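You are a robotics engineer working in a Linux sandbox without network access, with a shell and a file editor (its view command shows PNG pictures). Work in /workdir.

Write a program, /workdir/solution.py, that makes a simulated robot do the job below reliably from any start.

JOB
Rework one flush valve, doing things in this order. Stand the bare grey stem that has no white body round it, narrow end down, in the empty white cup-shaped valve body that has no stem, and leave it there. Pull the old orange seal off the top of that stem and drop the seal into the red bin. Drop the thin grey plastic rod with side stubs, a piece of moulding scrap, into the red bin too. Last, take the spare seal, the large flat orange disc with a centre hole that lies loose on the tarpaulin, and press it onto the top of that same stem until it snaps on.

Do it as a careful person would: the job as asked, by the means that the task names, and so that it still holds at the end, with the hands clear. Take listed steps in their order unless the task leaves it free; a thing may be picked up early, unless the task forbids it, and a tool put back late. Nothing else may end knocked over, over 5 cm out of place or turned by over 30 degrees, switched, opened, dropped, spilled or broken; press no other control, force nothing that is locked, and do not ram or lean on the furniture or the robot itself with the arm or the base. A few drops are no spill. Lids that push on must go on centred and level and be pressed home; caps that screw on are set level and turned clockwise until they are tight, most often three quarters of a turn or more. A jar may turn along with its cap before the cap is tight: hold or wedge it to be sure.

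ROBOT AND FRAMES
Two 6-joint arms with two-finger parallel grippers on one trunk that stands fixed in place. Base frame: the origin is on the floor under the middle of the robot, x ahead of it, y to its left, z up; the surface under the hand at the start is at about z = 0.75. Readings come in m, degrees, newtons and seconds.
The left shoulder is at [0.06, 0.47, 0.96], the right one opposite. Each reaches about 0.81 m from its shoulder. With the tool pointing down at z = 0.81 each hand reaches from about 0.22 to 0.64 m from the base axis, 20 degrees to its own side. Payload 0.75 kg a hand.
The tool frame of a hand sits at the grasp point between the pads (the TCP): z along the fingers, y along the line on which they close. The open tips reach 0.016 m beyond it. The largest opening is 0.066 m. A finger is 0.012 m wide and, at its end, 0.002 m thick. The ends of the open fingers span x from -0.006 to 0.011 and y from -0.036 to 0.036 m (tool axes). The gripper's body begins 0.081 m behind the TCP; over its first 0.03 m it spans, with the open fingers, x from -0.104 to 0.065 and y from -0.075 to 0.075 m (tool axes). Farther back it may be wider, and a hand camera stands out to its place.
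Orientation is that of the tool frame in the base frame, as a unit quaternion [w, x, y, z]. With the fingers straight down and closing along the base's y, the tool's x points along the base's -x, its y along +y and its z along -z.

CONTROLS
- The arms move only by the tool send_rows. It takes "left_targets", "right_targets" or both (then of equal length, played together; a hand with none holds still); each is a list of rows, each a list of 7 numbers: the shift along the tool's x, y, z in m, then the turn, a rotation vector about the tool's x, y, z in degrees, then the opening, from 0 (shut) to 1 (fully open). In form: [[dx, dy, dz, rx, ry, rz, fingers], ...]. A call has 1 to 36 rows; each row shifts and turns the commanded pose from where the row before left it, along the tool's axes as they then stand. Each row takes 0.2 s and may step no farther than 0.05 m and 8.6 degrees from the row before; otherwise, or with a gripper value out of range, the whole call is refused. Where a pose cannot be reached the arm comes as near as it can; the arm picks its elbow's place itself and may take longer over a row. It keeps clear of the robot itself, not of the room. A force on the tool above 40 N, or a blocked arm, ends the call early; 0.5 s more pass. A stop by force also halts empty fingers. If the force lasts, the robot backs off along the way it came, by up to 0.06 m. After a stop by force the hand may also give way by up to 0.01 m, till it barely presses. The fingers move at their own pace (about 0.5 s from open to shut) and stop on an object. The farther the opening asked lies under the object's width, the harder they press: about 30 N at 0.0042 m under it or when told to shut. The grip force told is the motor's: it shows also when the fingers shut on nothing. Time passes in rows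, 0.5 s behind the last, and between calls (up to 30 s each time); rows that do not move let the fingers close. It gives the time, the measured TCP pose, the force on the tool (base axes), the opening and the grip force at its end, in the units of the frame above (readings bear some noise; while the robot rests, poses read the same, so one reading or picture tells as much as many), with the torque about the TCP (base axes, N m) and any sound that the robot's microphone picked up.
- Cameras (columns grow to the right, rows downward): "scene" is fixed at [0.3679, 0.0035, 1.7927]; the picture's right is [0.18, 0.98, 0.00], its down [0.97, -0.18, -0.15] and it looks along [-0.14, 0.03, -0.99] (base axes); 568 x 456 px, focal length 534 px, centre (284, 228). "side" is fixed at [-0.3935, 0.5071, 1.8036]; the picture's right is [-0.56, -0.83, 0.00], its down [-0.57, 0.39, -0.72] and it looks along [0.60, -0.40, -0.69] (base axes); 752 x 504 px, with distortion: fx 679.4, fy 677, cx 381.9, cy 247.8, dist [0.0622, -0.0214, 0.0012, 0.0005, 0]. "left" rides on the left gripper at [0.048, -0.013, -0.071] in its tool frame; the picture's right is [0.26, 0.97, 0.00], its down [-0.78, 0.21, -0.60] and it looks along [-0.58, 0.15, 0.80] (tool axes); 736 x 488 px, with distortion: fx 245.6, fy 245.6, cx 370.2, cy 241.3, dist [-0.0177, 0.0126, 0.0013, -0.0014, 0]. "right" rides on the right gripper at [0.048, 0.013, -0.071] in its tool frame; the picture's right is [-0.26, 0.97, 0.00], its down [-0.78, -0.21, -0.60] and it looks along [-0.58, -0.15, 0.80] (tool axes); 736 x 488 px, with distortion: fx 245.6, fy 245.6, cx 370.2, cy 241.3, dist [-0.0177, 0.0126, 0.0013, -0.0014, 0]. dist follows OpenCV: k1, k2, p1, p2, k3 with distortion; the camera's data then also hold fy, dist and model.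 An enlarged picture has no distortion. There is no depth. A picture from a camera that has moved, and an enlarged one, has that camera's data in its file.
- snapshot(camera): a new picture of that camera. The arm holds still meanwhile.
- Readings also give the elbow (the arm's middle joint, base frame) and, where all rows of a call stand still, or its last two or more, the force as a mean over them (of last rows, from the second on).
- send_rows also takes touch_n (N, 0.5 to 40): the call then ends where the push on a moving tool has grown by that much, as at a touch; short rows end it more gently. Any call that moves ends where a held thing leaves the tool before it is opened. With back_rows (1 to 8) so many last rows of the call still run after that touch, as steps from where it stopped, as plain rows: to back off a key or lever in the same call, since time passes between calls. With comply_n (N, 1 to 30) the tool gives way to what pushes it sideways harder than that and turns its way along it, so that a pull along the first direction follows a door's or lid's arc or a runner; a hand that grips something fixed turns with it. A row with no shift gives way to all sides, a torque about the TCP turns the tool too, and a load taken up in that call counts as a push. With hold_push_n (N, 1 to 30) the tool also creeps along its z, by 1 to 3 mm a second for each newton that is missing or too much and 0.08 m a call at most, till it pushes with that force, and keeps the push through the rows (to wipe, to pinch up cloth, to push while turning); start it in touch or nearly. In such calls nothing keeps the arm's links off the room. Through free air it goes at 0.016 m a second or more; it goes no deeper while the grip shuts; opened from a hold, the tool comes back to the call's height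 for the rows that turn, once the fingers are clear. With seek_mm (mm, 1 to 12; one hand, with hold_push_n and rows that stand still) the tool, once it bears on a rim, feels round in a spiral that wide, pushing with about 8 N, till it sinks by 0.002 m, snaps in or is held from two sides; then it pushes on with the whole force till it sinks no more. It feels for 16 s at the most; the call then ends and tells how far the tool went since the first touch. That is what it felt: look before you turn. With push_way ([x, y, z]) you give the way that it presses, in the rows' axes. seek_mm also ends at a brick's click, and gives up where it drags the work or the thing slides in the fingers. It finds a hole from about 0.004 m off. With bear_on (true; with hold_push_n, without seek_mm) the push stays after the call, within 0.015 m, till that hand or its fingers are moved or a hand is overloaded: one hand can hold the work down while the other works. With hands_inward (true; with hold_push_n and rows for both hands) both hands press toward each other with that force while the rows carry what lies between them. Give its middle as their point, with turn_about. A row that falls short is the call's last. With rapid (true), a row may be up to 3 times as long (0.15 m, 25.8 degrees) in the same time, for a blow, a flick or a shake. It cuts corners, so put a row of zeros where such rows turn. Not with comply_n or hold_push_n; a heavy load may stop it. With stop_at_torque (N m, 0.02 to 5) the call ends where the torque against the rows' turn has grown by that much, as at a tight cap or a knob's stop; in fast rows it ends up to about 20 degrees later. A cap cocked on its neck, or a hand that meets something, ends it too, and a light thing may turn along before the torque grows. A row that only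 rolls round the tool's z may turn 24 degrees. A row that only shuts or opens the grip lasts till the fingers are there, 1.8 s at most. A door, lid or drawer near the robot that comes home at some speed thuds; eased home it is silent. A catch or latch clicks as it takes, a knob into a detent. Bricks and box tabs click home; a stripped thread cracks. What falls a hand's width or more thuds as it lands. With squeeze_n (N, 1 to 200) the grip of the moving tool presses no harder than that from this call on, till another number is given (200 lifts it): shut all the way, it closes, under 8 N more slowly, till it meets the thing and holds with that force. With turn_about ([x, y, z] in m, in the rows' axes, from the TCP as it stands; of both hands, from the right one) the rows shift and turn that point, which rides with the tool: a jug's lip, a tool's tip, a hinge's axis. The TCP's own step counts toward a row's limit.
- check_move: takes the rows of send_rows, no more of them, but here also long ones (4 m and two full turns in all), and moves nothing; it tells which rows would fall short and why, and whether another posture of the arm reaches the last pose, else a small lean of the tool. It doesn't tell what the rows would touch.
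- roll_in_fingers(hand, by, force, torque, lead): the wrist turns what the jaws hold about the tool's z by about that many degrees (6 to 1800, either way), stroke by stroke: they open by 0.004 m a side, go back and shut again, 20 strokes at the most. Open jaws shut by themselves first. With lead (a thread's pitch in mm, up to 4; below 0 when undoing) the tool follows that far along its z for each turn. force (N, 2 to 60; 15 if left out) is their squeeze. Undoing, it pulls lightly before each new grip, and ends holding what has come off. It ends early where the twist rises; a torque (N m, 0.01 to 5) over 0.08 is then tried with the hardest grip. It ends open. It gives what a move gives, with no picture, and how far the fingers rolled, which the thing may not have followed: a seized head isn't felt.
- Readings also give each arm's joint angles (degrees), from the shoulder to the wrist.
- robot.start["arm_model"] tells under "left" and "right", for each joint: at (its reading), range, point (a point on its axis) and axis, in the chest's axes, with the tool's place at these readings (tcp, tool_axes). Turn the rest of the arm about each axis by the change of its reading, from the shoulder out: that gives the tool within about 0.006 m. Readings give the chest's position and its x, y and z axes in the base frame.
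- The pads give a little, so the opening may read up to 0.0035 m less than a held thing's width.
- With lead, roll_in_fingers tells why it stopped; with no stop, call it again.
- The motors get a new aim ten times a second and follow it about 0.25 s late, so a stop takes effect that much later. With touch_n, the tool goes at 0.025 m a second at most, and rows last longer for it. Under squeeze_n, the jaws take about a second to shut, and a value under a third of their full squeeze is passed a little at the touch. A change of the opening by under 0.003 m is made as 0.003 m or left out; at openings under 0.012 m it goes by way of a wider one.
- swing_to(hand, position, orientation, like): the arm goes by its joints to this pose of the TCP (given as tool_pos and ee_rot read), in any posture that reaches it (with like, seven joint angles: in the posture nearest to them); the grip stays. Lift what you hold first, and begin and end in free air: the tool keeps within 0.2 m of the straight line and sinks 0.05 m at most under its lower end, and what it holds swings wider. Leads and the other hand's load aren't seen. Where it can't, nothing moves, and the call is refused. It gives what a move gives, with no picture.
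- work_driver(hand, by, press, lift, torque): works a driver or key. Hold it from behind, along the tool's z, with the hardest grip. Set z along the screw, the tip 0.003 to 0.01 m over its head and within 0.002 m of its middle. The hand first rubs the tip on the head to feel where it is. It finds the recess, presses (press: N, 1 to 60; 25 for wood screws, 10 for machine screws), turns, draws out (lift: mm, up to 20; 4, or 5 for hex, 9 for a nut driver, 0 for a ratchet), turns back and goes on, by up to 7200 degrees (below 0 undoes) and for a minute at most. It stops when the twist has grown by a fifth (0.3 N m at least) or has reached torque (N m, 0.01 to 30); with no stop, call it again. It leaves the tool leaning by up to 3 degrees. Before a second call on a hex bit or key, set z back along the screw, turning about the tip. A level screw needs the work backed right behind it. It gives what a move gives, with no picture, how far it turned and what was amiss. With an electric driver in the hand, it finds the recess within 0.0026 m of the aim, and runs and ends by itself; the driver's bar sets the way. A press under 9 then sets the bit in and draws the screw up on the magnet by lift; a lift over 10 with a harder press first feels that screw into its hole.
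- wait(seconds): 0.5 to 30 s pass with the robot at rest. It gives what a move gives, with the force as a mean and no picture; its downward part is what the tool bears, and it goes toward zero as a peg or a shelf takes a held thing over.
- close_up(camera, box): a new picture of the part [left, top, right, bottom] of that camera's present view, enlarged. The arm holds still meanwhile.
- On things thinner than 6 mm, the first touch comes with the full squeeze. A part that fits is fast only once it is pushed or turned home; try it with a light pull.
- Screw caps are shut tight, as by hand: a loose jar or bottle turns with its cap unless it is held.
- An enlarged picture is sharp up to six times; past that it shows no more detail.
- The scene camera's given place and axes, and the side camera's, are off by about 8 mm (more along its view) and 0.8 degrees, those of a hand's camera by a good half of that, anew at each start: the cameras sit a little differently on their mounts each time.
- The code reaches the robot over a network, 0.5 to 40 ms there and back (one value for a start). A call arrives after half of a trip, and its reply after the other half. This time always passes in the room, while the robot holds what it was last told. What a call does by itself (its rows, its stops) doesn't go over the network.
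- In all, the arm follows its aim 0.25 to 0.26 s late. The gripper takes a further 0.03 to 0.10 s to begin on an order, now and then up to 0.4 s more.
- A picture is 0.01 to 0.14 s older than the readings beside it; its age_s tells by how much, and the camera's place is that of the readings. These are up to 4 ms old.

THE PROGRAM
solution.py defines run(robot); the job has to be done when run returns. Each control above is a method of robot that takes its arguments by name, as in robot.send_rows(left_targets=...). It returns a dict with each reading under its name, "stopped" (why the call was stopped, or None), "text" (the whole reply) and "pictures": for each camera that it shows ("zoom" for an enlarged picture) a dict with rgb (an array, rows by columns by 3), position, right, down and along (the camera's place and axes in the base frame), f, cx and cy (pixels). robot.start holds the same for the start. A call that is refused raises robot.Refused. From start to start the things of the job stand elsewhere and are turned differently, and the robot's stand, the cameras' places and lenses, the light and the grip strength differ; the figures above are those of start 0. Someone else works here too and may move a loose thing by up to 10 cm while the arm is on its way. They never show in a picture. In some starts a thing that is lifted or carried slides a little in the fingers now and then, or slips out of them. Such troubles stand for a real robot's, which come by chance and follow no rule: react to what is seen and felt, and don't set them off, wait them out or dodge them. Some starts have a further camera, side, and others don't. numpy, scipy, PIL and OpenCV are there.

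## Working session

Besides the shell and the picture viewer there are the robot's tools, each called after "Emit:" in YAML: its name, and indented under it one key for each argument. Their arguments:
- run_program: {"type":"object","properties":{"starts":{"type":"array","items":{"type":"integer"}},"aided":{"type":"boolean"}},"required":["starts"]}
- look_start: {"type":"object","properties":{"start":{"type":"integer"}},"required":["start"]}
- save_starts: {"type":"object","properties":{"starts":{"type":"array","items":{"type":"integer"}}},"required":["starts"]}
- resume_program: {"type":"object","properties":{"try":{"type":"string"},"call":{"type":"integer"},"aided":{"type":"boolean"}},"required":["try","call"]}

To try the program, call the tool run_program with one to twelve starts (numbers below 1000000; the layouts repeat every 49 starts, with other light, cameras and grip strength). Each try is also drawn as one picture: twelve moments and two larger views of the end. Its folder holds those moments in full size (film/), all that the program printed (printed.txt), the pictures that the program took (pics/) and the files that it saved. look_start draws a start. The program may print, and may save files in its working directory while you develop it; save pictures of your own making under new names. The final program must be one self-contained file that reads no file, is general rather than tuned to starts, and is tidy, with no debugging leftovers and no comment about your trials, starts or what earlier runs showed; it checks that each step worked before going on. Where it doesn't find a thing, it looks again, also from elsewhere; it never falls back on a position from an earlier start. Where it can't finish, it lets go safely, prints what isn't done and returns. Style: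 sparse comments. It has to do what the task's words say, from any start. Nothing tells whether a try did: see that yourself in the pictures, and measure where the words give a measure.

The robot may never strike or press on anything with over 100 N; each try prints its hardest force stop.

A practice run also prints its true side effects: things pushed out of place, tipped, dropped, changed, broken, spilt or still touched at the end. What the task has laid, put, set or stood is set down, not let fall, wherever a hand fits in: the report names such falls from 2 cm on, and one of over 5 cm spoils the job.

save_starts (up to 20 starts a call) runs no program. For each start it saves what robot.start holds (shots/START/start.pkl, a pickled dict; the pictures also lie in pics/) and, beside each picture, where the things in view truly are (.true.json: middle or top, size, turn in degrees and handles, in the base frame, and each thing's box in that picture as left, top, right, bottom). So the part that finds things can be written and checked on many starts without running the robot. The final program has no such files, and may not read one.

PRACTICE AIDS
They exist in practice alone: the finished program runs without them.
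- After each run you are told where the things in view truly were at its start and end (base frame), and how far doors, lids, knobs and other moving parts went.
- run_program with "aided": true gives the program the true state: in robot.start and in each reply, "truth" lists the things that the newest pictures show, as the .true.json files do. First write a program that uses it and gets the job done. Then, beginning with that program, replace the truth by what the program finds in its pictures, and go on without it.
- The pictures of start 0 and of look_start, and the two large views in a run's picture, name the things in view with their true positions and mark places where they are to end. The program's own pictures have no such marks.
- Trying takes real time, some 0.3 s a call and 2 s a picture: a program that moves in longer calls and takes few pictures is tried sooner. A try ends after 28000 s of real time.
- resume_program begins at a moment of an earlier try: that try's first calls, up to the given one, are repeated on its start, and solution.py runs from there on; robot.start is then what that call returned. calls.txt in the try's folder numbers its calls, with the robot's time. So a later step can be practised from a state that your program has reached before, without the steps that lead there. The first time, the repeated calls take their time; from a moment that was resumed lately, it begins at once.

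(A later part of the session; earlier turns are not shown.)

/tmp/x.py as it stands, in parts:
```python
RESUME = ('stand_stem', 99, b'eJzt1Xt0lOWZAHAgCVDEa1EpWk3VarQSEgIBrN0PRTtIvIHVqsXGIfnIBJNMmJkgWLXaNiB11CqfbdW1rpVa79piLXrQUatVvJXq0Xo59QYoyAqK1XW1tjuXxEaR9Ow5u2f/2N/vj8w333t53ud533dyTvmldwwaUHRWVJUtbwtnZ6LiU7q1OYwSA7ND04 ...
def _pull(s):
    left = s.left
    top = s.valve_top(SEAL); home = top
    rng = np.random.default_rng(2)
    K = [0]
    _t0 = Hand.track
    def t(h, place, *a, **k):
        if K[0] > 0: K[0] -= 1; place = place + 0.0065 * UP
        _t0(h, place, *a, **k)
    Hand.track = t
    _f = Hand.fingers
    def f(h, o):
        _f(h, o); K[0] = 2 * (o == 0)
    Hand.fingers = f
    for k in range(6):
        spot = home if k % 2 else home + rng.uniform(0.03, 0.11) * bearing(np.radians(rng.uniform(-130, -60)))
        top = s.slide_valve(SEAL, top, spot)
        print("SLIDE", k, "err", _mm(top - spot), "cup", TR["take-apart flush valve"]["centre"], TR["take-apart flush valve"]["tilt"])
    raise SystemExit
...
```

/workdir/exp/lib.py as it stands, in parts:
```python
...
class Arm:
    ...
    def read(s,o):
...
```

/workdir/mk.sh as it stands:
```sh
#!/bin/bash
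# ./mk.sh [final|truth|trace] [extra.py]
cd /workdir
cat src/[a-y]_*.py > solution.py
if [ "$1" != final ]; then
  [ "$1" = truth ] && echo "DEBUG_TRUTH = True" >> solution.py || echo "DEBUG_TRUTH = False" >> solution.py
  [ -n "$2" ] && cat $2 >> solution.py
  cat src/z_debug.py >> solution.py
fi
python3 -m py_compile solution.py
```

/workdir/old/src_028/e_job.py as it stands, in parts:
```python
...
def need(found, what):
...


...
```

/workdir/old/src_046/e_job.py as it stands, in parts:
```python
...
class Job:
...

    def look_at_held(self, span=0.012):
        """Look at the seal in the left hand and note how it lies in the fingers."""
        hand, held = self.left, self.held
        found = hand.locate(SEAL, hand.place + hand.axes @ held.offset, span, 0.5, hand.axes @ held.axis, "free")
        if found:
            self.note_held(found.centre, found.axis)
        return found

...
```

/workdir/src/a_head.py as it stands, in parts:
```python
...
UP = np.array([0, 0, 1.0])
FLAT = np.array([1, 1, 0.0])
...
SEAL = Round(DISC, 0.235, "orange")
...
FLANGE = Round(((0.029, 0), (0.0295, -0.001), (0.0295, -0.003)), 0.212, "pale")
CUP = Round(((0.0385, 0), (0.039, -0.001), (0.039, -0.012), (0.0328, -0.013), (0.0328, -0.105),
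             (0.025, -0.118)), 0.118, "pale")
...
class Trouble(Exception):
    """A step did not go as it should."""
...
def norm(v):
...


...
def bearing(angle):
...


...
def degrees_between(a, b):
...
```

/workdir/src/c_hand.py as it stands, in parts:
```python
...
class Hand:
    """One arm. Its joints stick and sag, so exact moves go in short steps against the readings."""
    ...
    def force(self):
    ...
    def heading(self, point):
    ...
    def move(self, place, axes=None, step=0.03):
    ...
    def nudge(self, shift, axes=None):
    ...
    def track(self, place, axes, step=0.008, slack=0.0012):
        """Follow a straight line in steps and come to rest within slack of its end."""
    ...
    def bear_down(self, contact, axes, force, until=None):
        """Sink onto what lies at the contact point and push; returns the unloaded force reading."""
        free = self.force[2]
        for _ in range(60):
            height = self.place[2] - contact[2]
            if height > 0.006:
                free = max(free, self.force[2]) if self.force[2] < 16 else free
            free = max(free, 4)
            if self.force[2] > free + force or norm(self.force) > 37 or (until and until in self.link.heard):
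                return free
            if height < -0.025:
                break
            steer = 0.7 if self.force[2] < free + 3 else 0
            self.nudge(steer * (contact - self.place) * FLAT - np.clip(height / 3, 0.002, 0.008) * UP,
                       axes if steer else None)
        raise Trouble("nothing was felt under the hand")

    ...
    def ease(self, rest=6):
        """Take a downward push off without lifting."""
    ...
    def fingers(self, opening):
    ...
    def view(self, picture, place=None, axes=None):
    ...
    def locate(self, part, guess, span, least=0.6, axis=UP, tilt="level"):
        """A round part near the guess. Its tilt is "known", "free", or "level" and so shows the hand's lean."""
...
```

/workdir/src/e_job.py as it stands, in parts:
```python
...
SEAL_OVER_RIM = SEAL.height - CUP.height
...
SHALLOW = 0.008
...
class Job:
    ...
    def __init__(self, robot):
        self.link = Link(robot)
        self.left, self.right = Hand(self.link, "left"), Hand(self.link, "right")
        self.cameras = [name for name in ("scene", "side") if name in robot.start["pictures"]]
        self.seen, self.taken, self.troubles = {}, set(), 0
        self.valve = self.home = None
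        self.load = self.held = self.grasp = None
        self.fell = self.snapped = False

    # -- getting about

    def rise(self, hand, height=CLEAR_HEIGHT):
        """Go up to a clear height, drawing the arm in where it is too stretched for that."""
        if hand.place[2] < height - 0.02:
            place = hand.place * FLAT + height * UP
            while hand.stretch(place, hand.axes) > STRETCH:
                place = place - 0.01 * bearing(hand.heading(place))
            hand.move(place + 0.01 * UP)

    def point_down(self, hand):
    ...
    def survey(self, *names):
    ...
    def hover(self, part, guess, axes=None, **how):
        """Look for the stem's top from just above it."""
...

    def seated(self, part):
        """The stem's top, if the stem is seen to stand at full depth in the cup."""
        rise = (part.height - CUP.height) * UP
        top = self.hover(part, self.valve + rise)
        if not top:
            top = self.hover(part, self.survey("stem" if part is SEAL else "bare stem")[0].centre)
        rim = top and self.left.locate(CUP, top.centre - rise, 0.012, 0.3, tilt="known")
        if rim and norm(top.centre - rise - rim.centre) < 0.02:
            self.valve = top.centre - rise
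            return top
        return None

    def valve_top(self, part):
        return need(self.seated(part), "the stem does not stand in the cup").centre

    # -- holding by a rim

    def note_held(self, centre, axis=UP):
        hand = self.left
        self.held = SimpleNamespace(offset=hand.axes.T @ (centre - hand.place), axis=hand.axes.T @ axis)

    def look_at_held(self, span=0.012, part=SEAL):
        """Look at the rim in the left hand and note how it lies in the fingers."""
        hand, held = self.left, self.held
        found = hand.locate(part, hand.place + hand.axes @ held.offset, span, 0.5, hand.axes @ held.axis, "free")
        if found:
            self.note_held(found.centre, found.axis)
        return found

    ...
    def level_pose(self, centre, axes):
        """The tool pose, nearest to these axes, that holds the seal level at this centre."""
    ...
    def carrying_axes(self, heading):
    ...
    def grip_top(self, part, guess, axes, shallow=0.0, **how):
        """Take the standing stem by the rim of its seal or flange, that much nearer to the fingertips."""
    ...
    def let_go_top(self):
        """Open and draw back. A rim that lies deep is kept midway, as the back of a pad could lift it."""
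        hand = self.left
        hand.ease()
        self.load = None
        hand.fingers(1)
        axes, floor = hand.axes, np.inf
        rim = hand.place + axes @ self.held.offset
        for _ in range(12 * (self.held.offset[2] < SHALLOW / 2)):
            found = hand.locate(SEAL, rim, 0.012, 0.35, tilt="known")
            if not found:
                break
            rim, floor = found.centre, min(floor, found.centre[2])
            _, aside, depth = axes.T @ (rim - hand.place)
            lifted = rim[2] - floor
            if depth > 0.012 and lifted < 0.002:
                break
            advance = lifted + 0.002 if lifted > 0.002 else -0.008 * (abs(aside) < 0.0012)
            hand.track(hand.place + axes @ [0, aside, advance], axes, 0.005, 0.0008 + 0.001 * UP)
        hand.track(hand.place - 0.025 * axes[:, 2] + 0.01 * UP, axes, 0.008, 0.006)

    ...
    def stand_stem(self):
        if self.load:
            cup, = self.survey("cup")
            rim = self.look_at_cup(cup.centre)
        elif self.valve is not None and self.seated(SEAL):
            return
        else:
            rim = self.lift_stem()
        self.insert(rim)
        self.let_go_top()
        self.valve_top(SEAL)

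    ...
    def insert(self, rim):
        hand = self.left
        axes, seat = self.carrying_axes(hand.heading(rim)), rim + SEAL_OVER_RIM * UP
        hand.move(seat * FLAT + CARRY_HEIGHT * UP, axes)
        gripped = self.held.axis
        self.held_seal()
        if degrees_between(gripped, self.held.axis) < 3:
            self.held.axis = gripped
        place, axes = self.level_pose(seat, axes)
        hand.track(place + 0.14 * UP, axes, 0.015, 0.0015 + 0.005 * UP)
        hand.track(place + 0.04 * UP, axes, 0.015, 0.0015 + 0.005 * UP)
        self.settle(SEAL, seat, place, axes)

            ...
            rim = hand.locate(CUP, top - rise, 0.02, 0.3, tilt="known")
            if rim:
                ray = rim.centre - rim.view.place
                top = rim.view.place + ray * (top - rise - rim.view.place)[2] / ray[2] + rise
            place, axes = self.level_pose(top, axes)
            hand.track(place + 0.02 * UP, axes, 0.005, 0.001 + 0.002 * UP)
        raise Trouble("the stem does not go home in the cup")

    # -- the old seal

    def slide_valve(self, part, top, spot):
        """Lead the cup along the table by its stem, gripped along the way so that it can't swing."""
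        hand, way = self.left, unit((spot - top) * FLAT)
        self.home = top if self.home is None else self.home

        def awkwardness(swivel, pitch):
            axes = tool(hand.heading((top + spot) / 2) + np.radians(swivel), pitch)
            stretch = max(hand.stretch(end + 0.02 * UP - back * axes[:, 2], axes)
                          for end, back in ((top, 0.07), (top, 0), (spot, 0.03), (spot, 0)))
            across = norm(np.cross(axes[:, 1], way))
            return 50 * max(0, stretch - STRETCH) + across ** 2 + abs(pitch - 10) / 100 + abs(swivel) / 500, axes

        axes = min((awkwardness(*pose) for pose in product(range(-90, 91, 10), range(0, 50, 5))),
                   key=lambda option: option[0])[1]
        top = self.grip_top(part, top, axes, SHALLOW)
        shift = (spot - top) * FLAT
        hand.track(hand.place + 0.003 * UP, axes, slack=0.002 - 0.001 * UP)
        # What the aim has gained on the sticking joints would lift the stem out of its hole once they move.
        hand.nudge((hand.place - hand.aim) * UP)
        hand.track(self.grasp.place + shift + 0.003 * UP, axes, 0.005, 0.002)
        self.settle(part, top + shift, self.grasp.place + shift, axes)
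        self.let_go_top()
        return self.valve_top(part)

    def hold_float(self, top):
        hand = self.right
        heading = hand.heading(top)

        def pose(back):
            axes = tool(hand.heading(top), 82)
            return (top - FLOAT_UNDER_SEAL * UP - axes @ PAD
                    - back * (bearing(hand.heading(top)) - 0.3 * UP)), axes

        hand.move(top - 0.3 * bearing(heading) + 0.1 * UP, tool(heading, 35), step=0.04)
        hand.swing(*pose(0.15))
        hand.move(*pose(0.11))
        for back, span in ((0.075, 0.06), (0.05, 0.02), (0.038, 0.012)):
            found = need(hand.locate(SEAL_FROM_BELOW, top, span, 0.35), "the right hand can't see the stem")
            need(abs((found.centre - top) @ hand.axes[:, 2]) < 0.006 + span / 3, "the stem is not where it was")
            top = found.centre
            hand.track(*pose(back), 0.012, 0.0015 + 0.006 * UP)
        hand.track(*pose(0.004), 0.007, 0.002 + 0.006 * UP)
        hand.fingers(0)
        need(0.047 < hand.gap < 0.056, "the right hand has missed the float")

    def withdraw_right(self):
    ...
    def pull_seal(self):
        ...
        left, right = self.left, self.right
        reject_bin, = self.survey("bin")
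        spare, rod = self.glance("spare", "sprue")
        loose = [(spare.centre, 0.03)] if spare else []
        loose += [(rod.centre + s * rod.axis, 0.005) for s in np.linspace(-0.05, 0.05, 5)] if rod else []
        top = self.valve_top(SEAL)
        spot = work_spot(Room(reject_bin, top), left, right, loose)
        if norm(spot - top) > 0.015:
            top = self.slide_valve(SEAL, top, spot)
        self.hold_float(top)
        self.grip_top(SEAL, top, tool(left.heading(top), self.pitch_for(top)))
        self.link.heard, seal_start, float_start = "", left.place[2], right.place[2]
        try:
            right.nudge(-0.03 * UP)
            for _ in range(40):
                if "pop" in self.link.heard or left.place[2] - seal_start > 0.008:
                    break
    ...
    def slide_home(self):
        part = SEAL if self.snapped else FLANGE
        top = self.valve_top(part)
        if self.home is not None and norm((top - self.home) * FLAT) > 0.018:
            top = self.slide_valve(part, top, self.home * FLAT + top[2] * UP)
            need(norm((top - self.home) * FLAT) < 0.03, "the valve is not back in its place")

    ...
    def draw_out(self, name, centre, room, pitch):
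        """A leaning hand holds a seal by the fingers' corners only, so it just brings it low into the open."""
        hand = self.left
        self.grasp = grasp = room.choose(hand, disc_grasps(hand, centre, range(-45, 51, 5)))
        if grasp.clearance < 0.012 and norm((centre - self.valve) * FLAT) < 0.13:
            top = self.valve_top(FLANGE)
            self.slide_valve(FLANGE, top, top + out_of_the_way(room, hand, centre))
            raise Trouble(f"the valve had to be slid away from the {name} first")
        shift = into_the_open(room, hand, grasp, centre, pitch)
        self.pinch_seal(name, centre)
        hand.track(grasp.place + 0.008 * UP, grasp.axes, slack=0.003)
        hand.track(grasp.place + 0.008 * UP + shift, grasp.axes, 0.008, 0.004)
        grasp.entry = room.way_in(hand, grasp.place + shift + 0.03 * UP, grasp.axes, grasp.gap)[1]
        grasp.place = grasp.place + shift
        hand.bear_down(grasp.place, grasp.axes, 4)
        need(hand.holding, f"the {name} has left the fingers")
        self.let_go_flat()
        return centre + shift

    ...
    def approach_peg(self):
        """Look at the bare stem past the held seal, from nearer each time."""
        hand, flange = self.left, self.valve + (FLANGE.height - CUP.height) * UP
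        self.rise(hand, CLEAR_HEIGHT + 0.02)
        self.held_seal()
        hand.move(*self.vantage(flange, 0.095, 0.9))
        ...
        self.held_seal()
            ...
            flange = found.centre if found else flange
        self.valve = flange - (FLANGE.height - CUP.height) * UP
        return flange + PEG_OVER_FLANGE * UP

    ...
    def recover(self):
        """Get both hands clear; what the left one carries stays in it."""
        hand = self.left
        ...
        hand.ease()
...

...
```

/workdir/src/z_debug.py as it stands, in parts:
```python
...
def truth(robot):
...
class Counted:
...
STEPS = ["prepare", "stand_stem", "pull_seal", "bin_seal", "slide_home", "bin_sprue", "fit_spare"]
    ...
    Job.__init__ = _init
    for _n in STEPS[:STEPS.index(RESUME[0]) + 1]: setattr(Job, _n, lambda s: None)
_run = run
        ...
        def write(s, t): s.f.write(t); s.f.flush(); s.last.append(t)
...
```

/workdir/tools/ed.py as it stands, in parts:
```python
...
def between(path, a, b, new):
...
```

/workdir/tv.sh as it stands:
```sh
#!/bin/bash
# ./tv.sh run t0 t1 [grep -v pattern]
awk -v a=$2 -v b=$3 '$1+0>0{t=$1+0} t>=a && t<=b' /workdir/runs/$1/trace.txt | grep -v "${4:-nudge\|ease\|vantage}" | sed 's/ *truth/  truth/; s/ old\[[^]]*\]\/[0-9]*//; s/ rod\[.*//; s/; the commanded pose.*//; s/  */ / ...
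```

```bash
cd /workdir && python3 - <<'E'
from tools.ed import *
between(J,"        self.settle(SEAL, seat, place, axes)","    # -- the old seal",'''        self.settle(seat, axes)

    def settle(self, top, axes):
        """Let the held stem down, stirring it till its end finds the hole in the cup, and let go."""
        hand, place = self.left, top - axes @ self.held.offset
        free = hand.bear_down(place, axes, 6)
        for k in range(24):
            if hand.place[2] < place[2] + 0.005:
                break
            wobble = (0.002 + 0.0004 * k) * bearing(k * np.pi / 3)
            hand.nudge((place + wobble - hand.place) * FLAT - 0.002 * UP * (hand.force[2] < free + 10))
        self.look_at_held()
        home = (hand.place + hand.axes @ self.held.offset - top)[2] < 0.006
        need(home and degrees_between(hand.axes @ self.held.axis, UP) < 6, "the stem does not go home in the cup")
        self.valve = top - self.over_rim
        self.let_go_top()

''')
between(J,"        top = self.grip_top(part, top, axes, SHALLOW)\n        shift","    def hold_float",'''        top = self.grip_top(self.crown, top, axes, SHALLOW)
        self.load, shift = "stem", (spot - top) * FLAT
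        hand.track(hand.place + 0.003 * UP, axes, slack=0.002 - 0.001 * UP)
        # What the aim has gained on the sticking joints would lift the stem out of its hole once they move.
        hand.nudge((hand.place - hand.aim) * UP)
        hand.track(self.grasp.place + shift + 0.003 * UP, axes, 0.005, 0.002)
        self.settle(top + shift, axes)
        return self.valve_top()

''')
sub(J,"def slide_valve(self, part, top, spot):","def slide_valve(self, top, spot):")
sub(J,"self.slide_valve(SEAL, top, spot)","self.slide_valve(top, spot)")
sub(J,"self.slide_valve(FLANGE, top, top + out","self.slide_valve(top, top + out")
sub(J,"self.slide_valve(part, top, self.home","self.slide_valve(top, self.home")
sub(J,'''        part = SEAL if self.snapped else FLANGE
        top = self.valve_top(part)
''','''        top = self.valve_top()
''')
sub(J,"self.valve_top(FLANGE)","self.valve_top()",0)
sub(J,"self.valve_top(SEAL)","self.valve_top()",0)
sub(J,'''        self.insert(rim)
        self.let_go_top()
''','''        self.insert(rim)
''')
sub(J,"self.seated(SEAL)","self.seated()")
between(J,"    def seated(self, part):","    # -- holding by a rim",'''    def seated(self):
        """The stem's top, if the stem is seen to stand at full depth in the cup."""
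        top = self.hover(self.crown, self.valve + self.over_rim)
        if not top:
            top = self.hover(self.crown, self.survey("stem" if self.crown is SEAL else "bare stem")[0].centre)
        rim = top and self.left.locate(CUP, top.centre - self.over_rim, 0.012, 0.3, tilt="known")
        if rim and norm(top.centre - self.over_rim - rim.centre) < 0.02:
            self.valve = top.centre - self.over_rim
            return top
        return None

    def valve_top(self):
        return need(self.seated(), "the stem does not stand in the cup").centre

''')
sub(J,'''        self.fell = self.snapped = False

''','''        self.fell = self.snapped = False

    @property
    def crown(self):
        """The round part that the stem has on top."""
        return FLANGE if "old seal" in self.taken and not self.snapped else SEAL

    @property
    def over_rim(self):
        return (self.crown.height - CUP.height) * UP

''')
sub(J,'''    def look_at_held(self, span=0.012, part=SEAL):
        """Look at the rim in the left hand and note how it lies in the fingers."""
        hand, held = self.left, self.held
''','''    def look_at_held(self, span=0.012):
        """Look at the rim in the left hand and note how it lies in the fingers."""
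        hand, held, part = self.left, self.held, self.crown if self.load == "stem" else SEAL
''')
sub(J,"axes, seat = self.carrying_axes(hand.heading(rim)), rim + SEAL_OVER_RIM * UP","axes, seat = self.carrying_axes(hand.heading(rim)), rim + self.over_rim")
sub(J,"hand, flange = self.left, self.valve + (FLANGE.height - CUP.height) * UP","hand, flange = self.left, self.valve + self.over_rim")
sub(J,"self.valve = flange - (FLANGE.height - CUP.height) * UP","self.valve = flange - self.over_rim")
sub(J,'''            hand.fingers(1)
        self.withdraw_right()
''','''            hand.fingers(1)
        self.withdraw_right()
        if self.load == "stem" and self.valve is not None:
            self.stand_stem()
''')
sub(J,'''"""Get both hands clear; what the left one carries stays in it."""''','''"""Get both hands clear. What the left one carries stays in it, but a stem goes back into its cup."""''')
sub(H,'''        free = self.force[2]
        for _ in range(60):''','''        free = min(self.force[2], 14)
        for _ in range(60):''')
E
sed -i 's/s.valve_top(SEAL)/s.valve_top()/; s/s.slide_valve(SEAL, /s.slide_valve(/' tests/slides.py tests/slides_high.py
python3 - <<'E'
s=open('/workdir/tests/slides_high.py').read()
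s=s.replace("        top = s.slide_valve(top, spot)\n","""        try: top = s.slide_valve(top, spot)
        except Trouble as e:
            print("Trouble:", e); K[0] = 0; s.recover(); top = s.valve_top()
""")
open('/workdir/tests/slides_high.py','w').write(s)
E
grep -n "let_go_top" -A3 src/e_job.py | sed -n 1,8p; cat runs/045_start1134/state_stand_stem.txt tests/slides_high.py > /tmp/x.py; ./mk.sh truth /tmp/x.py; python3 tools/names.py
```

```text
204:    def let_go_top(self):
205-        """Open and draw back. A rim that lies deep is kept midway, as the back of a pad could lift it."""
206-        hand = self.left
207-        hand.ease()
--
310:        self.let_go_top()
311-
312-    # -- the old seal
undefined set()
unused {'__getattr__'}
attrs? set()
```

Emit:
resume_program:
  try: "045_start1134"
  call: 99
  aided: true

```text
start 1134: the program ran to its end; ended at 283 s after 224 calls; force stops 3, the hardest at 40 N; side effects: open valve was pushed out of place; open valve stem is still touched; picture: runs/053_start1134/film.png
truly, at the start (base frame, m): pull-out valve stem middle [0.43, 0.08, 0.869], turned -90.0 degrees; take-apart flush valve middle [0.35, 0.22, 0.809], turned -90.0 degrees; orange seal middle [0.43, 0.08, 0.985], turned -90.0 degrees; reject bin middle [0.32, -0.17, 0.812], turned 0.0 degrees; plastic sprue middle [0.24, 0.099, 0.753], turned 4.0 degrees; spare seal middle [0.5, 0.2, 0.752], turned -90.0 degrees; rubber washer middle [0.527, -0.113, 0.79], turned 25.0 degrees; rubber washer middle [0.507, -0.136, 0.778], turned 122.0 degrees; rubber washer middle [0.514, -0.142, 0.778], turned 87.0 degrees; rubber washer middle [0.538, -0.104, 0.789], turned 144.0 degrees; rubber washer middle [0.521, -0.152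, 0.779], turned 82.0 degrees; rubber washer middle [0.527, -0.16, 0.779], turned -179.0 degrees; rubber washer middle [0.536, -0.173, 0.778], turned -121.0 degrees; rubber washer middle [0.589, -0.134, 0.806], turned -51.0 degrees; rubber washer middle [0.562, -0.139, 0.774], turned -118.0 degrees; rubber washer middle [0.548, -0.183, 0.776], turned -64.0 degrees
truly, at the end (base frame, m): pull-out valve stem middle [0.227, 0.198, 0.822], turned 67.0 degrees; take-apart flush valve middle [0.364, 0.285, 0.786], turned -1.0 degrees; orange seal middle [0.322, 0.148, 0.777], turned 67.0 degrees; reject bin middle [0.32, -0.17, 0.812], turned 0.0 degrees; plastic sprue middle [0.24, 0.099, 0.753], turned 4.0 degrees; finished flush valve middle [0.428, 0.627, 0.809], turned -170.0 degrees; valve stem middle [0.423, 0.621, 0.807], slid to 0.0015 (shut 0.0, open -0.032); valve base middle [0.547, -0.347, 0.784], turned 131.0 degrees
truly, parts that move: valve stem slides from 0 (shut) to -32 (open) mm: 1.5 at the start, 1.5 to 1.5 on the way, 1.5 at the end
rouble: the stem can't be found.
Trouble: the stem can't be found.
Trouble: the stem can't be found.
Trouble: the stem can't be found.
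Trouble: the stem can't be found.
Trouble: the left arm was stopped: stopped in row 3 (left hand): the force on the tool passed its limit at 40 N (the readings are from after the stop); the commanded pose is now the measured one.
Trouble: the left arm was stopped: stopped in row 3 (left hand): the force on the tool passed its limit at 40 N (the readings are from after the stop); the commanded pose is now the measured one.
Not done: pulling the old seal off; dropping the old seal into the bin; sliding the valve back to its place; dropping the sprue into the bin; pressing the spare seal on.
Not done: pulling the old seal off; dropping the old seal into the bin; sliding the valve back to its place; dropping the sprue into the bin; pressing the spare seal on.
```

```bash
cd /workdir && grep -v "ease\|nudge" runs/053_start1134/trace.txt | sed 's/  */ /g; s/ old\[.*//' | cut -c1-140 | tail -n +10 | head -34; grep "Trouble\|TEXT" runs/053_start1134/trace.txt | cut -c1-100 | tail -22 | uniq -c
```

```text
 94.2 L fingers 0 0.0563 [0.348 0.2142 0.9928] F [-4.2 3. 4.1]
 99.2 L track [0.348 0.2142 1.0023] err [ 0. -0.4 -0.3] off [ 1.3 -1.1 11.3] F [ 3.7 -2.6 -5.9]
 108.0 L track [0.3319 0.1653 1.0023] err [-0.9 -1. 0.9] off [ -4.1 -6.1 -11.5] F [-6. 14.6 6.1]
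 110.2 L bear at [ 2.6 -4. 10.2] free 12.4 F [ 3.9 -0.3 24.8] off [ -6.4 -1.5 -21.7]
 124.6 TEXT call 160 stops so far: 1, the hardest at 40 N
 124.6 TEXT call 160 stopped in row 1 (left hand): the force on the tool passed its limit at 40 N (the readings are from after the stop); th
Trouble: the left arm was stopped: stopped in row 1 (left hand): the force on the tool passed its limit at 40 N (the readings are from after
 134.1 L track [0.3418 0.1575 1.135 ] err [-0.5 1. 2.3] off [ 2.8 -2.1 -1.3] F [-11. 13.7 -13.4]
 truth stem[0.335, 0.166, 1.017]/3 cup[0.327, 0.169, 0.811]/19
 134.1 L recovered at call 172 load stem
 truth stem[0.335, 0.166, 1.017]/3 cup[0.327, 0.169, 0.811]/19
 135.9 L locate SEAL NONE [0.3473 0.2139 0.9844]
 139.9 L glance stemNone
Trouble: the stem can't be found.
 140.7 L track [0.311 0.4325 1.135 ] err [-1.1 1.5 2.8] off [-2.6 -1.5 2. ] F [11.7 -3.9 9.2]
 truth stem[0.295, 0.44, 1.017]/7 cup[0.318, 0.263, 0.786]/86
 140.7 L recovered at call 180 load stem
 truth stem[0.295, 0.44, 1.017]/7 cup[0.318, 0.263, 0.786]/86
 144.5 L locate SEAL NONE [0.3473 0.2139 0.9844]
 148.5 L glance stemNone
Trouble: the stem can't be found.
 149.3 L track [0.3098 0.431 1.135 ] err [0.1 1.6 1.1] off [-2.6 -0.1 3.9] F [11.7 -2.7 11.4]
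 truth stem[0.295, 0.439, 1.015]/7 cup[0.318, 0.263, 0.786]/86
 149.3 L recovered at call 188 load stem
 truth stem[0.295, 0.439, 1.015]/7 cup[0.318, 0.263, 0.786]/86
 153.1 L locate SEAL NONE [0.3473 0.2139 0.9844]
 157.1 L glance stemNone
Trouble: the stem can't be found.
 157.9 L track [0.3115 0.4322 1.135 ] err [-1.3 1.7 1.9] off [-2.9 -1.4 1.8] F [12.3 -2.9 10.6]
 truth stem[0.297, 0.44, 1.016]/7 cup[0.318, 0.263, 0.786]/86
 157.9 L recovered at call 196 load stem
 truth stem[0.297, 0.44, 1.016]/7 cup[0.318, 0.263, 0.786]/86
 161.7 L locate SEAL NONE [0.3473 0.2139 0.9844]
 165.7 L glance stemNone
      1  124.6   TEXT call 160 stops so far: 1, the hardest at 40 N
      1  124.6   TEXT call 160 stopped in row 1 (left hand): the force on the tool passed its limit at 40 N 
      1 Trouble: the left arm was stopped: stopped in row 1 (left hand): the force on the tool passed its li
     12 Trouble: the stem can't be found.
      1  242.7   TEXT call 274 stops so far: 2, the hardest at 40 N
      1  242.7   TEXT call 274 stopped in row 3 (left hand): the force on the tool passed its limit at 40 N 
      1 Trouble: the left arm was stopped: stopped in row 3 (left hand): the force on the tool passed its li
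      1  252.0   TEXT call 285 stops so far: 3, the hardest at 40 N
      1  252.0   TEXT call 285 stopped in row 3 (left hand): the force on the tool passed its limit at 40 N 
      1 Trouble: the left arm was stopped: stopped in row 3 (left hand): the force on the tool passed its li
      1  276.2   TEXT call 316 heard: thud, thud
```

```bash
cd /workdir && python3 - <<'E'
from tools.ed import *
between(J,"    def settle(self, top, axes):","    # -- the old seal",'''    def settle(self, top, axes):
        """Let the held stem down into the hole in the cup's floor; where it misses, lift it and aim anew."""
        hand, aside = self.left, np.zeros(3)
        for k in range(10):
            hand.bear_down(top + aside - axes @ self.held.offset, axes, 6)
            self.look_at_held()
            home = (hand.place + hand.axes @ self.held.offset - top)[2] < 0.006
            if home and degrees_between(hand.axes @ self.held.axis, UP) < 6:
                self.valve = top - self.over_rim
                return self.let_go_top()
            hand.ease()
            hand.track(hand.place + 0.012 * UP, axes, 0.006, 0.003)
            self.look_at_held()
            rim = hand.locate(CUP, top - self.over_rim, 0.02, 0.25, tilt="known")
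            if rim:
                ray = rim.centre - rim.view.place
                top = rim.view.place + ray * (top - self.over_rim - rim.view.place)[2] / ray[2] + self.over_rim
            aside = 0.003 * np.sqrt(k) * bearing(2.4 * k)
            place, axes = self.level_pose(top + aside + 0.022 * UP, axes)
            hand.track(place, axes, 0.005, 0.001 + 0.002 * UP)
        raise Trouble("the stem does not go home in the cup")

''')
sub(Z,'''    for _n in STEPS[:STEPS.index(RESUME[0]) + 1]: setattr(Job, _n, lambda s: None)''','''    def _once(name):
        f = getattr(Job, name)
        def g(s): setattr(Job, name, f)
        setattr(Job, name, g)
    for _n in STEPS[:STEPS.index(RESUME[0]) + 1]: _once(_n)''')
E
cat >> tests/slides_high.py <<'E'
_bd = Hand.bear_down
def bd(h, *a, **k):
    r = _bd(h, *a, **k); truth(h.link.robot); return r
Hand.bear_down = bd
E
cat runs/045_start1134/state_stand_stem.txt tests/slides_high.py > /tmp/x.py; ./mk.sh truth /tmp/x.py; python3 tools/names.py
```

```text
undefined set()
unused {'__getattr__'}
attrs? set()
```

Emit:
resume_program:
  try: "045_start1134"
  call: 99
  aided: true

```text
start 1134: the program ran to its end; ended at 999 s after 1459 calls; force stops 0; side effects: open valve was pushed out of place; open valve seal is still touched; picture: runs/054_start1134/film.png
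truly, at the start (base frame, m): pull-out valve stem middle [0.43, 0.08, 0.869], turned -90.0 degrees; take-apart flush valve middle [0.35, 0.22, 0.809], turned -90.0 degrees; orange seal middle [0.43, 0.08, 0.985], turned -90.0 degrees; reject bin middle [0.32, -0.17, 0.812], turned 0.0 degrees; plastic sprue middle [0.24, 0.099, 0.753], turned 4.0 degrees; spare seal middle [0.5, 0.2, 0.752], turned -90.0 degrees; rubber washer middle [0.527, -0.113, 0.79], turned 25.0 degrees; rubber washer middle [0.507, -0.136, 0.778], turned 122.0 degrees; rubber washer middle [0.514, -0.142, 0.778], turned 87.0 degrees; rubber washer middle [0.538, -0.104, 0.789], turned 144.0 degrees; rubber washer middle [0.521, -0.152, 0.779], turned 82.0 degrees; rubber washer middle [0.527, -0.16, 0.779], turned -179.0 degrees; rubber washer middle [0.536, -0.173, 0.778], turned -121.0 degrees; rubber washer middle [0.589, -0.134, 0.806], turned -51.0 degrees; rubber washer middle [0.562, -0.139, 0.774], turned -118.0 degrees; rubber washer middle [0.548, -0.183, 0.776], turned -64.0 degrees
truly, at the end (base frame, m): pull-out valve stem middle [0.306, 0.43, 1.021], turned -119.0 degrees; take-apart flush valve middle [0.303, 0.431, 0.786], turned -141.0 degrees; orange seal middle [0.302, 0.434, 1.137], turned -119.0 degrees; reject bin middle [0.32, -0.17, 0.812], turned 0.0 degrees; plastic sprue middle [0.205, 0.073, 0.753], turned -44.0 degrees; finished flush valve middle [0.428, 0.627, 0.809], turned -170.0 degrees; valve stem middle [0.423, 0.621, 0.807], slid to 0.0015 (shut 0.0, open -0.032); valve base middle [0.547, -0.347, 0.784], turned 131.0 degrees
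truly, parts that move: valve stem slides from 0 (shut) to -32 (open) mm: 1.5 at the start, 0.4 to 1.5 on the way, 1.5 at the end
cup can't be found.
Trouble: the cup can't be found.
Trouble: the cup can't be found.
Trouble: the cup can't be found.
Trouble: the cup can't be found.
Trouble: the cup can't be found.
Trouble: the cup can't be found.
Trouble: the cup can't be found.
Trouble: the cup can't be found.
Trouble: the cup can't be found.
Trouble: the cup can't be found.
Trouble: the cup can't be found.
Trouble: the cup can't be found.
Trouble: the cup can't be found.
Trouble: the cup can't be found.
Trouble: the cup can't be found.
Not done: pulling the old seal off; dropping the old seal into the bin; sliding the valve back to its place; dropping the sprue into the bin; pressing the spare seal on; taking the hands away.
Not done: pulling the old seal off; dropping the old seal into the bin; sliding the valve back to its place; dropping the sprue into the bin; pressing the spare seal on; taking the hands away.
```

```bash
cd /workdir && awk '/cup can.t/{exit} {print}' runs/054_start1134/trace.txt | grep -v "ease\|nudge" | sed 's/  */ /g; s/ old\[.*//' | cut -c1-120 | tail -n +10 | grep "truth\|bear\|SLIDE\|Trouble\|CUP" | uniq | head -70
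```

```text
 truth stem[0.329, 0.167, 0.88]/1 cup[0.328, 0.165, 0.811]/18
 109.9 L bear at [ 0.4 -1.8 10.4] free 5.1 F [ 7. -7.6 22.9] off [ -3.9 1. -14.9]
 113.6 L locate CUP [0.3339 0.1809 0.8665] d [ 3.3 15.1 -1.3] n [0. 0.] fit 0.45
 truth stem[0.334, 0.183, 0.869]/0 cup[0.333, 0.184, 0.809]/0
 124.7 L bear at [ 0.9 -0.8 -0.6] free 5.7 F [ 3.7 -3.9 15.6] off [-1.5 0.7 -9.2]
 133.3 L locate CUP [0.335 0.1802 0.8677] d [1.6 0. 0.5] n [0. 0.] fit 0.59
 truth stem[0.333, 0.184, 0.869]/0 cup[0.333, 0.184, 0.809]/0
SLIDE 0 err [ 2.8 14.4 -0.3] cup [0.333, 0.184, 0.809] 0
 truth stem[0.346, 0.216, 0.879]/1 cup[0.345, 0.221, 0.811]/17
 163.7 L bear at [ 1.2 -0.1 10.4] free 14.4 F [-4.7 3.8 24. ] off [ -2.9 2.5 -27.6]
 172.6 L locate CUP [0.3386 0.2043 0.8679] d [-8.7 -9.7 0.3] n [0. 0.] fit 0.59
 truth stem[0.34, 0.206, 0.869]/0 cup[0.339, 0.206, 0.809]/0
 183.7 L bear at [ 1.2 -0.6 0.2] free 6.9 F [ 4.1 -2.7 13.3] off [ -1. 1.1 -11.9]
 192.3 L locate CUP [0.3403 0.2023 0.8676] d [ 0. -0.2 0.2] n [0. 0.] fit 0.60
 truth stem[0.34, 0.207, 0.869]/0 cup[0.339, 0.206, 0.809]/0
SLIDE 1 err [ -7. -11.4 -0. ] cup [0.339, 0.206, 0.809] 0
 truth stem[0.302, 0.146, 0.879]/5 cup[0.306, 0.149, 0.81]/25
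 227.8 L bear at [-0.9 0.8 6.5] free 15.9 F [ 7.6 -10.9 22.8] off [ -3.5 3. -18. ]
 233.9 L locate CUP [0.2944 0.1268 0.8462] d [ -0.3 -7.8 -21. ] n [0. 0.] fit 0.26
 truth stem[0.29, 0.133, 0.88]/1 cup[0.29, 0.134, 0.811]/22
 240.1 L bear at [ 1.4 -1.8 9.5] free 13.6 F [ 7.5 -10.7 19.9] off [ -1.9 3.2 -11.7]
 243.1 L locate CUP [0.2709 0.1248 0.8438] d [-18.5 -5.6 -23.4] n [0. 0.] fit 0.43
 truth stem[0.267, 0.133, 0.88]/2 cup[0.268, 0.136, 0.81]/24
 255.9 L bear at [ 2. -3. 9.1] free 15.3 F [-0.8 1.6 26.1] off [ -4.1 2.4 -27.3]
 262.9 L locate CUP [0.2516 0.1302 0.8522] d [-16.6 2.1 -15. ] n [0. 0.] fit 0.50
 truth stem[0.253, 0.132, 0.88]/1 cup[0.254, 0.133, 0.81]/24
 273.4 L bear at [ 2.1 -1.4 9.1] free 12.1 F [ 5.1 -9. 22.4] off [ -4.9 0.8 -15.7]
 280.7 L locate CUP [0.2372 0.1265 0.8801] d [-12.3 -5.3 12.9] n [0. 0.] fit 0.33
 truth stem[0.245, 0.132, 0.88]/1 cup[0.245, 0.133, 0.811]/23
 289.8 L bear at [ 2.1 -2.5 8.9] free 15.4 F [ 4.3 -5.4 26. ] off [ -2.4 3.6 -21.6]
 295.7 L locate CUP [0.2286 0.1294 0.8531] d [-10.5 4.9 -14.1] n [0. 0.] fit 0.51
 truth stem[0.223, 0.134, 0.88]/1 cup[0.224, 0.135, 0.81]/24
 304.7 L bear at [-0.2 0.1 8.7] free 10.4 F [ 7.4 -11.9 18.9] off [-0.3 1.7 -9.6]
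 307.0 L locate CUP [0.2034 0.1282 0.8469] d [-23.6 -2.6 -20.3] n [0. 0.] fit 0.37
 truth stem[0.211, 0.13, 0.881]/2 cup[0.216, 0.131, 0.811]/20
 316.8 L bear at [ 0.4 -0.6 9.4] free 7.6 F [ 5.1 -6.5 16.8] off [-1. 1.2 -9.8]
 319.7 L locate CUP [0.1995 0.1207 0.853 ] d [ -2.1 -9.9 -14.2] n [0. 0.] fit 0.47
 truth stem[0.201, 0.136, 0.869]/3 cup[0.208, 0.14, 0.809]/1
 334.3 L bear at [-0.6 -0.9 -3.1] free 14.9 F [ 5.8 -11.6 21.4] off [ -1.3 2.6 -11. ]
 366.4 L locate CUP [0.2091 0.1356 0.8666] d [ 1.8 -0.7 0.7] n [0. 0.] fit 0.56
 truth stem[0.207, 0.142, 0.869]/0 cup[0.208, 0.141, 0.809]/1
SLIDE 2 err [-87.4 1.7 -1.6] cup [0.208, 0.141, 0.809] 1
 truth stem[0.333, 0.222, 0.879]/9 cup[0.321, 0.226, 0.81]/27
 414.2 L bear at [ 0.8 -1.1 8.1] free 15.1 F [10.9 -9.2 22.3] off [ -5.4 5.4 -18.6]
 420.1 L locate CUP NONE [0.3473 0.2139 0.8664]
 truth stem[0.348, 0.213, 0.88]/1 cup[0.348, 0.211, 0.811]/21
 427.8 L bear at [ 0.9 -0.4 12.2] free 10.9 F [ 3. -2.4 20.1] off [ -0.9 2.1 -18.5]
 432.4 L locate CUP NONE [0.3473 0.2139 0.8664]
 truth stem[0.347, 0.215, 0.88]/1 cup[0.348, 0.214, 0.811]/21
 440.8 L bear at [ 3. -1.6 12.2] free 13.8 F [ 0.8 2.8 23.4] off [ -2.7 3.3 -25.1]
 446.8 L locate CUP NONE [0.3473 0.2139 0.8664]
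 truth stem[0.35, 0.209, 0.88]/1 cup[0.35, 0.208, 0.811]/21
 454.3 L bear at [ 2.5 -2.4 12.1] free 7.7 F [ 9.2 -9.1 18.6] off [ -1.6 2.4 -12.2]
 457.2 L locate CUP NONE [0.3473 0.2139 0.8664]
 truth stem[0.353, 0.216, 0.88]/1 cup[0.352, 0.215, 0.811]/21
 466.2 L bear at [ 1.7 -1.1 12.4] free 11.2 F [ 5.3 -5.1 20.7] off [ -2.5 3.1 -17.3]
 470.7 L locate CUP NONE [0.3473 0.2139 0.8664]
 truth stem[0.343, 0.213, 0.88]/1 cup[0.347, 0.213, 0.811]/16
 477.4 L bear at [ 0.7 -0.9 11.6] free 15.9 F [ 6.5 -6.9 22.7] off [ -2.5 3.1 -17.3]
 481.1 L locate CUP [0.3286 0.2132 0.8675] d [-18.7 -0.8 1. ] n [0. 0.] fit 0.72
 truth stem[0.336, 0.209, 0.879]/0 cup[0.341, 0.206, 0.811]/12
 488.6 L bear at [ 2.3 -1.8 10.6] free 13.2 F [ 4.6 -5.4 20.9] off [ -1.6 2.4 -16.5]
 491.8 L locate CUP [0.3311 0.2139 0.868 ] d [2.3 0.9 1.6] n [0. 0.] fit 0.68
 truth stem[0.332, 0.22, 0.869]/0 cup[0.332, 0.219, 0.809]/0
 502.2 L bear at [ 2.4 -2. 1. ] free 7.9 F [ 9.6 -8.8 17.1] off [ -2.6 2.4 -10.6]
 510.2 L locate CUP [0.3336 0.215 0.8677] d [ 0.5 -1.1 0.1] n [0. 0.] fit 0.59
 truth stem[0.333, 0.22, 0.869]/0 cup[0.332, 0.219, 0.809]/0
SLIDE 3 err [-14.3 2.1 0.1] cup [0.332, 0.219, 0.809] 0
 truth stem[0.362, 0.146, 0.879]/3 cup[0.361, 0.15, 0.81]/26
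 541.6 L bear at [ 1.2 -1.9 8.3] free 13.7 F [ 5.6 -9.3 21.2] off [ -0.2 -0.4 -13.7]
```

```bash
cd /workdir && python3 - <<'E'
from tools.ed import *
sub(J,'''    def settle(self, top, axes):
        """Let the held stem down into the hole in the cup's floor; where it misses, lift it and aim anew."""
''','''    def settle(self, top, axes, came=np.zeros(3)):
        """Let the held stem down into the hole in the cup's floor; where it misses, lift it and aim anew.

        A cup that has tipped against the stem is righted by going back the way that it came."""
''')
between(J,"            if rim:\n                ray = rim.centre","            aside = 0.003",'''            if rim and abs(rim.centre + self.over_rim - top)[2] < 0.006:
                top = rim.centre * FLAT + top[2] * UP
            else:
                top = top - 0.02 * came
''')
sub(J,"self.settle(top + shift, axes)","self.settle(top + shift, axes, way)")
sub(J,'''        self.withdraw_right()
        if self.load == "stem" and self.valve is not None:
            self.stand_stem()
''','''        self.withdraw_right()
        if self.load == "stem" and self.valve is not None:
            self.stand_stem()
''')
E
cat runs/045_start1134/state_stand_stem.txt tests/slides_high.py > /tmp/x.py; ./mk.sh truth /tmp/x.py; python3 tools/names.py
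```

```text
undefined set()
unused {'__getattr__'}
attrs? set()
```

Emit:
resume_program:
  try: "045_start1134"
  call: 99
  aided: true

```text
start 1134: the program ran to its end; ended at 659 s after 795 calls; force stops 0; side effects: open valve was pushed out of place; picture: runs/055_start1134/film.png
truly, at the start (base frame, m): pull-out valve stem middle [0.43, 0.08, 0.869], turned -90.0 degrees; take-apart flush valve middle [0.35, 0.22, 0.809], turned -90.0 degrees; orange seal middle [0.43, 0.08, 0.985], turned -90.0 degrees; reject bin middle [0.32, -0.17, 0.812], turned 0.0 degrees; plastic sprue middle [0.24, 0.099, 0.753], turned 4.0 degrees; spare seal middle [0.5, 0.2, 0.752], turned -90.0 degrees; rubber washer middle [0.527, -0.113, 0.79], turned 25.0 degrees; rubber washer middle [0.507, -0.136, 0.778], turned 122.0 degrees; rubber washer middle [0.514, -0.142, 0.778], turned 87.0 degrees; rubber washer middle [0.538, -0.104, 0.789], turned 144.0 degrees; rubber washer middle [0.521, -0.152, 0.779], turned 82.0 degrees; rubber washer middle [0.527, -0.16, 0.779], turned -179.0 degrees; rubber washer middle [0.536, -0.173, 0.778], turned -121.0 degrees; rubber washer middle [0.589, -0.134, 0.806], turned -51.0 degrees; rubber washer middle [0.562, -0.139, 0.774], turned -118.0 degrees; rubber washer middle [0.548, -0.183, 0.776], turned -64.0 degrees
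truly, at the end (base frame, m): pull-out valve stem middle [0.431, 0.315, 0.776], turned 65.0 degrees; take-apart flush valve middle [0.45, 0.223, 0.786], turned 160.0 degrees; orange seal middle [0.409, 0.429, 0.781], turned 65.0 degrees; reject bin middle [0.32, -0.17, 0.812], turned 0.0 degrees; plastic sprue middle [0.24, 0.099, 0.753], turned 4.0 degrees; finished flush valve middle [0.428, 0.627, 0.809], turned -170.0 degrees; valve stem middle [0.423, 0.621, 0.807], slid to 0.0015 (shut 0.0, open -0.032); valve base middle [0.547, -0.347, 0.784], turned 131.0 degrees
truly, parts that move: valve stem slides from 0 (shut) to -32 (open) mm: 1.5 at the start, -2.3 to 1.5 on the way, 1.5 at the end
Trouble: the stem can't be found
Trouble: the stem can't be found.
Trouble: the stem can't be found.
Trouble: the stem can't be found.
Trouble: the stem can't be found.
Trouble: the stem can't be found.
Trouble: the stem can't be found.
Trouble: the stem can't be found.
Trouble: the stem can't be found.
Trouble: the stem can't be found.
Trouble: the stem can't be found.
Trouble: the stem can't be found.
Trouble: the stem can't be found.
Not done: pulling the old seal off; dropping the old seal into the bin; sliding the valve back to its place; dropping the sprue into the bin; pressing the spare seal on.
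Not done: pulling the old seal off; dropping the old seal into the bin; sliding the valve back to its place; dropping the sprue into the bin; pressing the spare seal on.
```

```bash
cd /workdir && awk '/stem can.t/{exit} {print}' runs/055_start1134/trace.txt | grep -v "ease\|nudge" | sed 's/  */ /g; s/ old\[.*//; s/ d \[.*fit/ fit/' | cut -c1-100 | tail -n +10 | grep "truth\|SLIDE\|Trouble\|CUP\|thud" | uniq | head -70
```

```text
 truth stem[0.333, 0.168, 0.879]/1 cup[0.334, 0.163, 0.811]/17
 121.7 L locate CUP [0.3381 0.177 0.8673] fit 0.40
 truth stem[0.338, 0.18, 0.869]/1 cup[0.337, 0.181, 0.809]/0
 140.1 L locate CUP [0.3386 0.1773 0.8674] fit 0.57
 truth stem[0.337, 0.181, 0.869]/0 cup[0.337, 0.181, 0.809]/0
SLIDE 0 err [ 6.5 11.2 -0.3] cup [0.337, 0.181, 0.809] 0
 truth stem[0.346, 0.216, 0.879]/1 cup[0.345, 0.222, 0.811]/15
 174.1 L locate CUP [0.3396 0.2063 0.8674] fit 0.69
 truth stem[0.341, 0.208, 0.869]/1 cup[0.34, 0.208, 0.809]/0
 192.8 L locate CUP [0.3413 0.2042 0.8674] fit 0.59
 truth stem[0.339, 0.208, 0.869]/0 cup[0.34, 0.208, 0.809]/0
SLIDE 1 err [-7.9 -9.8 -0.2] cup [0.34, 0.208, 0.809] 0
 truth stem[0.296, 0.14, 0.88]/3 cup[0.299, 0.142, 0.81]/24
 227.6 L locate CUP [0.2866 0.1219 0.8546] fit 0.28
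 truth stem[0.305, 0.154, 0.879]/0 cup[0.306, 0.15, 0.811]/14
 247.5 L locate CUP [0.3041 0.1601 0.8669] fit 0.58
 truth stem[0.302, 0.166, 0.869]/1 cup[0.303, 0.167, 0.809]/0
 265.1 L locate CUP [0.3046 0.1635 0.8674] fit 0.58
 truth stem[0.303, 0.167, 0.869]/0 cup[0.303, 0.167, 0.809]/0
SLIDE 2 err [ 8.2 28.7 -0.4] cup [0.303, 0.167, 0.809] 0
 truth stem[0.348, 0.213, 0.88]/1 cup[0.347, 0.212, 0.81]/23
 296.9 L locate CUP NONE [0.3473 0.2139 0.867 ]
 truth stem[0.336, 0.2, 0.879]/1 cup[0.34, 0.195, 0.811]/13
 308.7 L locate CUP [0.3317 0.2042 0.8675] fit 0.68
 truth stem[0.33, 0.207, 0.869]/0 cup[0.33, 0.207, 0.809]/0
 325.9 L locate CUP [0.3321 0.2036 0.8674] fit 0.59
 truth stem[0.331, 0.207, 0.869]/0 cup[0.33, 0.207, 0.809]/0
SLIDE 3 err [-16.3 -10.4 -0.2] cup [0.33, 0.207, 0.809] 0
 truth stem[0.361, 0.149, 0.879]/4 cup[0.362, 0.15, 0.811]/21
 364.9 L locate CUP NONE [0.3621 0.1373 0.8677]
 truth stem[0.353, 0.158, 0.869]/0 cup[0.353, 0.157, 0.809]/0
 387.4 L locate CUP [0.354 0.1539 0.8673] fit 0.57
 truth stem[0.353, 0.158, 0.869]/0 cup[0.353, 0.157, 0.809]/0
SLIDE 4 err [-9.1 17.1 -0.6] cup [0.353, 0.157, 0.809] 0
 truth stem[0.346, 0.215, 0.879]/2 cup[0.344, 0.215, 0.811]/20
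 424.0 L locate CUP [0.3401 0.2349 0.8435] fit 0.32
 truth stem[0.351, 0.196, 0.879]/1 cup[0.355, 0.194, 0.811]/12
 434.9 L locate CUP [0.3421 0.1968 0.8681] fit 0.62
 truth stem[0.341, 0.202, 0.869]/0 cup[0.343, 0.201, 0.809]/0
 457.6 TEXT call 659 heard: thud
```

```bash
cd /workdir && ./tv.sh 055_start1134 384 460 "vantage" | grep -v truth | sed -n '1,200p' | cut -c1-125 | tail -42
```

```text
 387.4 L locate SEAL [0.353 0.1544 0.9839] d [-0.6 -1. -0.8] n [-0.5 1. ] fit 1.00
 387.4 L locate CUP [0.354 0.1539 0.8673] d [ 1. -0.5 0.5] n [0. 0.] fit 0.57
SLIDE 4 err [-9.1 17.1 -0.6] cup [0.353, 0.157, 0.809] 0
 390.1 L locate SEAL [0.3528 0.1529 0.9841] d [-0.2 -1.5 0.3] n [ 0.1 -0.7] fit 1.00
 392.7 L track [0.3471 0.1524 1.0339] err [-0.7 0. 1.2] off [ 0.9 2.3 -1.4] F [ 4.8 -8.7 7.7]
 392.7 L locate SEAL [0.3528 0.1534 0.9842] d [-0. 0.5 0.1] n [-0.2 -0.1] fit 1.00
 396.8 L track [0.3511 0.1533 1.0114] err [0.2 0.5 0.2] off [ 0.7 -1.4 -2.9] F [-9.5 14. -6.5]
 396.8 L locate SEAL [0.3529 0.1542 0.9844] d [0.1 0.8 0.2] n [0.2 0.1] fit 1.00
 399.7 L track [0.3545 0.1544 0.9928] err [-0.5 0.3 -0.6] off [ 1.5 1.9 -7.4] F [ 1. -3.1 6.8]
 401.4 L fingers 0 0.056 [0.3542 0.1549 0.9897] F [-2.5 1.1 4.3]
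 405.8 L track [0.3542 0.1549 0.9992] err [ 1.5 -1.2 -0.7] off [0.9 1.9 9.4] F [ 6.6 -11.2 1.2]
 416.0 L track [0.3486 0.2146 0.9992] err [ 0.6 -0.5 1.2] off [-0.4 6.9 -5.5] F [ 9.2 -13.5 10.7]
 418.9 L bear at [ 2.1 1.2 10.6] free 14.1 F [ 6. -6.7 24.5] off [ -3.3 5. -19.5]
 418.9 L locate SEAL [0.3497 0.2155 0.9954] d [0.2 0.4 0.4] n [1.8 1.5] fit 0.95
 419.7 L ease [0.3485 0.2171 0.9999] F [-4. 3.2 5.1]
 424.0 L track [0.3485 0.2171 1.0119] err [ 1.9 -0.7 -0.7] off [-0.9 3.3 6.2] F [ 12.6 -13.8 2.9]
 424.0 L locate SEAL [0.3493 0.2161 1.0066] d [-0. -0.1 0.3] n [1.4 1.4] fit 0.94
 424.0 L locate CUP [0.3401 0.2349 0.8435] d [ -7.2 21. -23.9] n [0. 0.] fit 0.32
 428.2 L track [0.3502 0.1942 1.011 ] err [-0.3 -0.5 0.7] off [ 1.2 -1.1 -2.4] F [-8.7 13.2 -6.5]
 431.1 L bear at [ 2.2 0. 10.2] free 12.2 F [ 7.1 -9.4 20. ] off [ -1.7 2.3 -12.7]
 431.1 L locate SEAL [0.3515 0.194 0.9946] d [0. 0. 0.] n [0.5 0.2] fit 0.92
 432.0 L ease [0.3497 0.1957 0.9987] F [-5.1 5. -1.4]
 434.9 L track [0.3497 0.1957 1.0107] err [ 0.9 -1.1 -1.4] off [1. 0.5 2. ] F [ 1. -1.9 -1. ]
 434.9 L locate SEAL [0.3497 0.1945 1.0047] d [ 0. -0. -0.] n [ 1.4 -0.4] fit 0.96
 434.9 L locate CUP [0.3421 0.1968 0.8681] d [-7.1 2.9 0.7] n [0. 0.] fit 0.62
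 439.5 L track [0.3407 0.199 1.011 ] err [0.1 0.2 2.8] off [1.1 0. 2.1] F [-6.8 8.6 -7.3]
 445.9 L bear at [0.8 0.4 0.6] free 7.1 F [ 3.7 -6.1 16. ] off [ -1.7 2.4 -11.1]
 445.9 L locate SEAL [0.3407 0.1992 0.9851] d [-0. -0. 0.1] n [-0.1 0. ] fit 0.93
 446.7 L ease [0.3413 0.1998 0.9897] F [-1.8 2.3 1.4]
 448.2 L fingers 1 0.0658 [0.3405 0.2005 0.9893] F [-1.6 1.1 1. ]
 452.2 L track [0.3351 0.1992 1.0237] err [-0.1 0.1 -0.1] off [ 0.2 2. 11.5] F [ 0.7 -0.1 -9.9]
 452.2 L let go
 455.5 L locate SEAL NONE [0.3421 0.1968 0.9844]
 457.6 TEXT call 659 heard: thud
```

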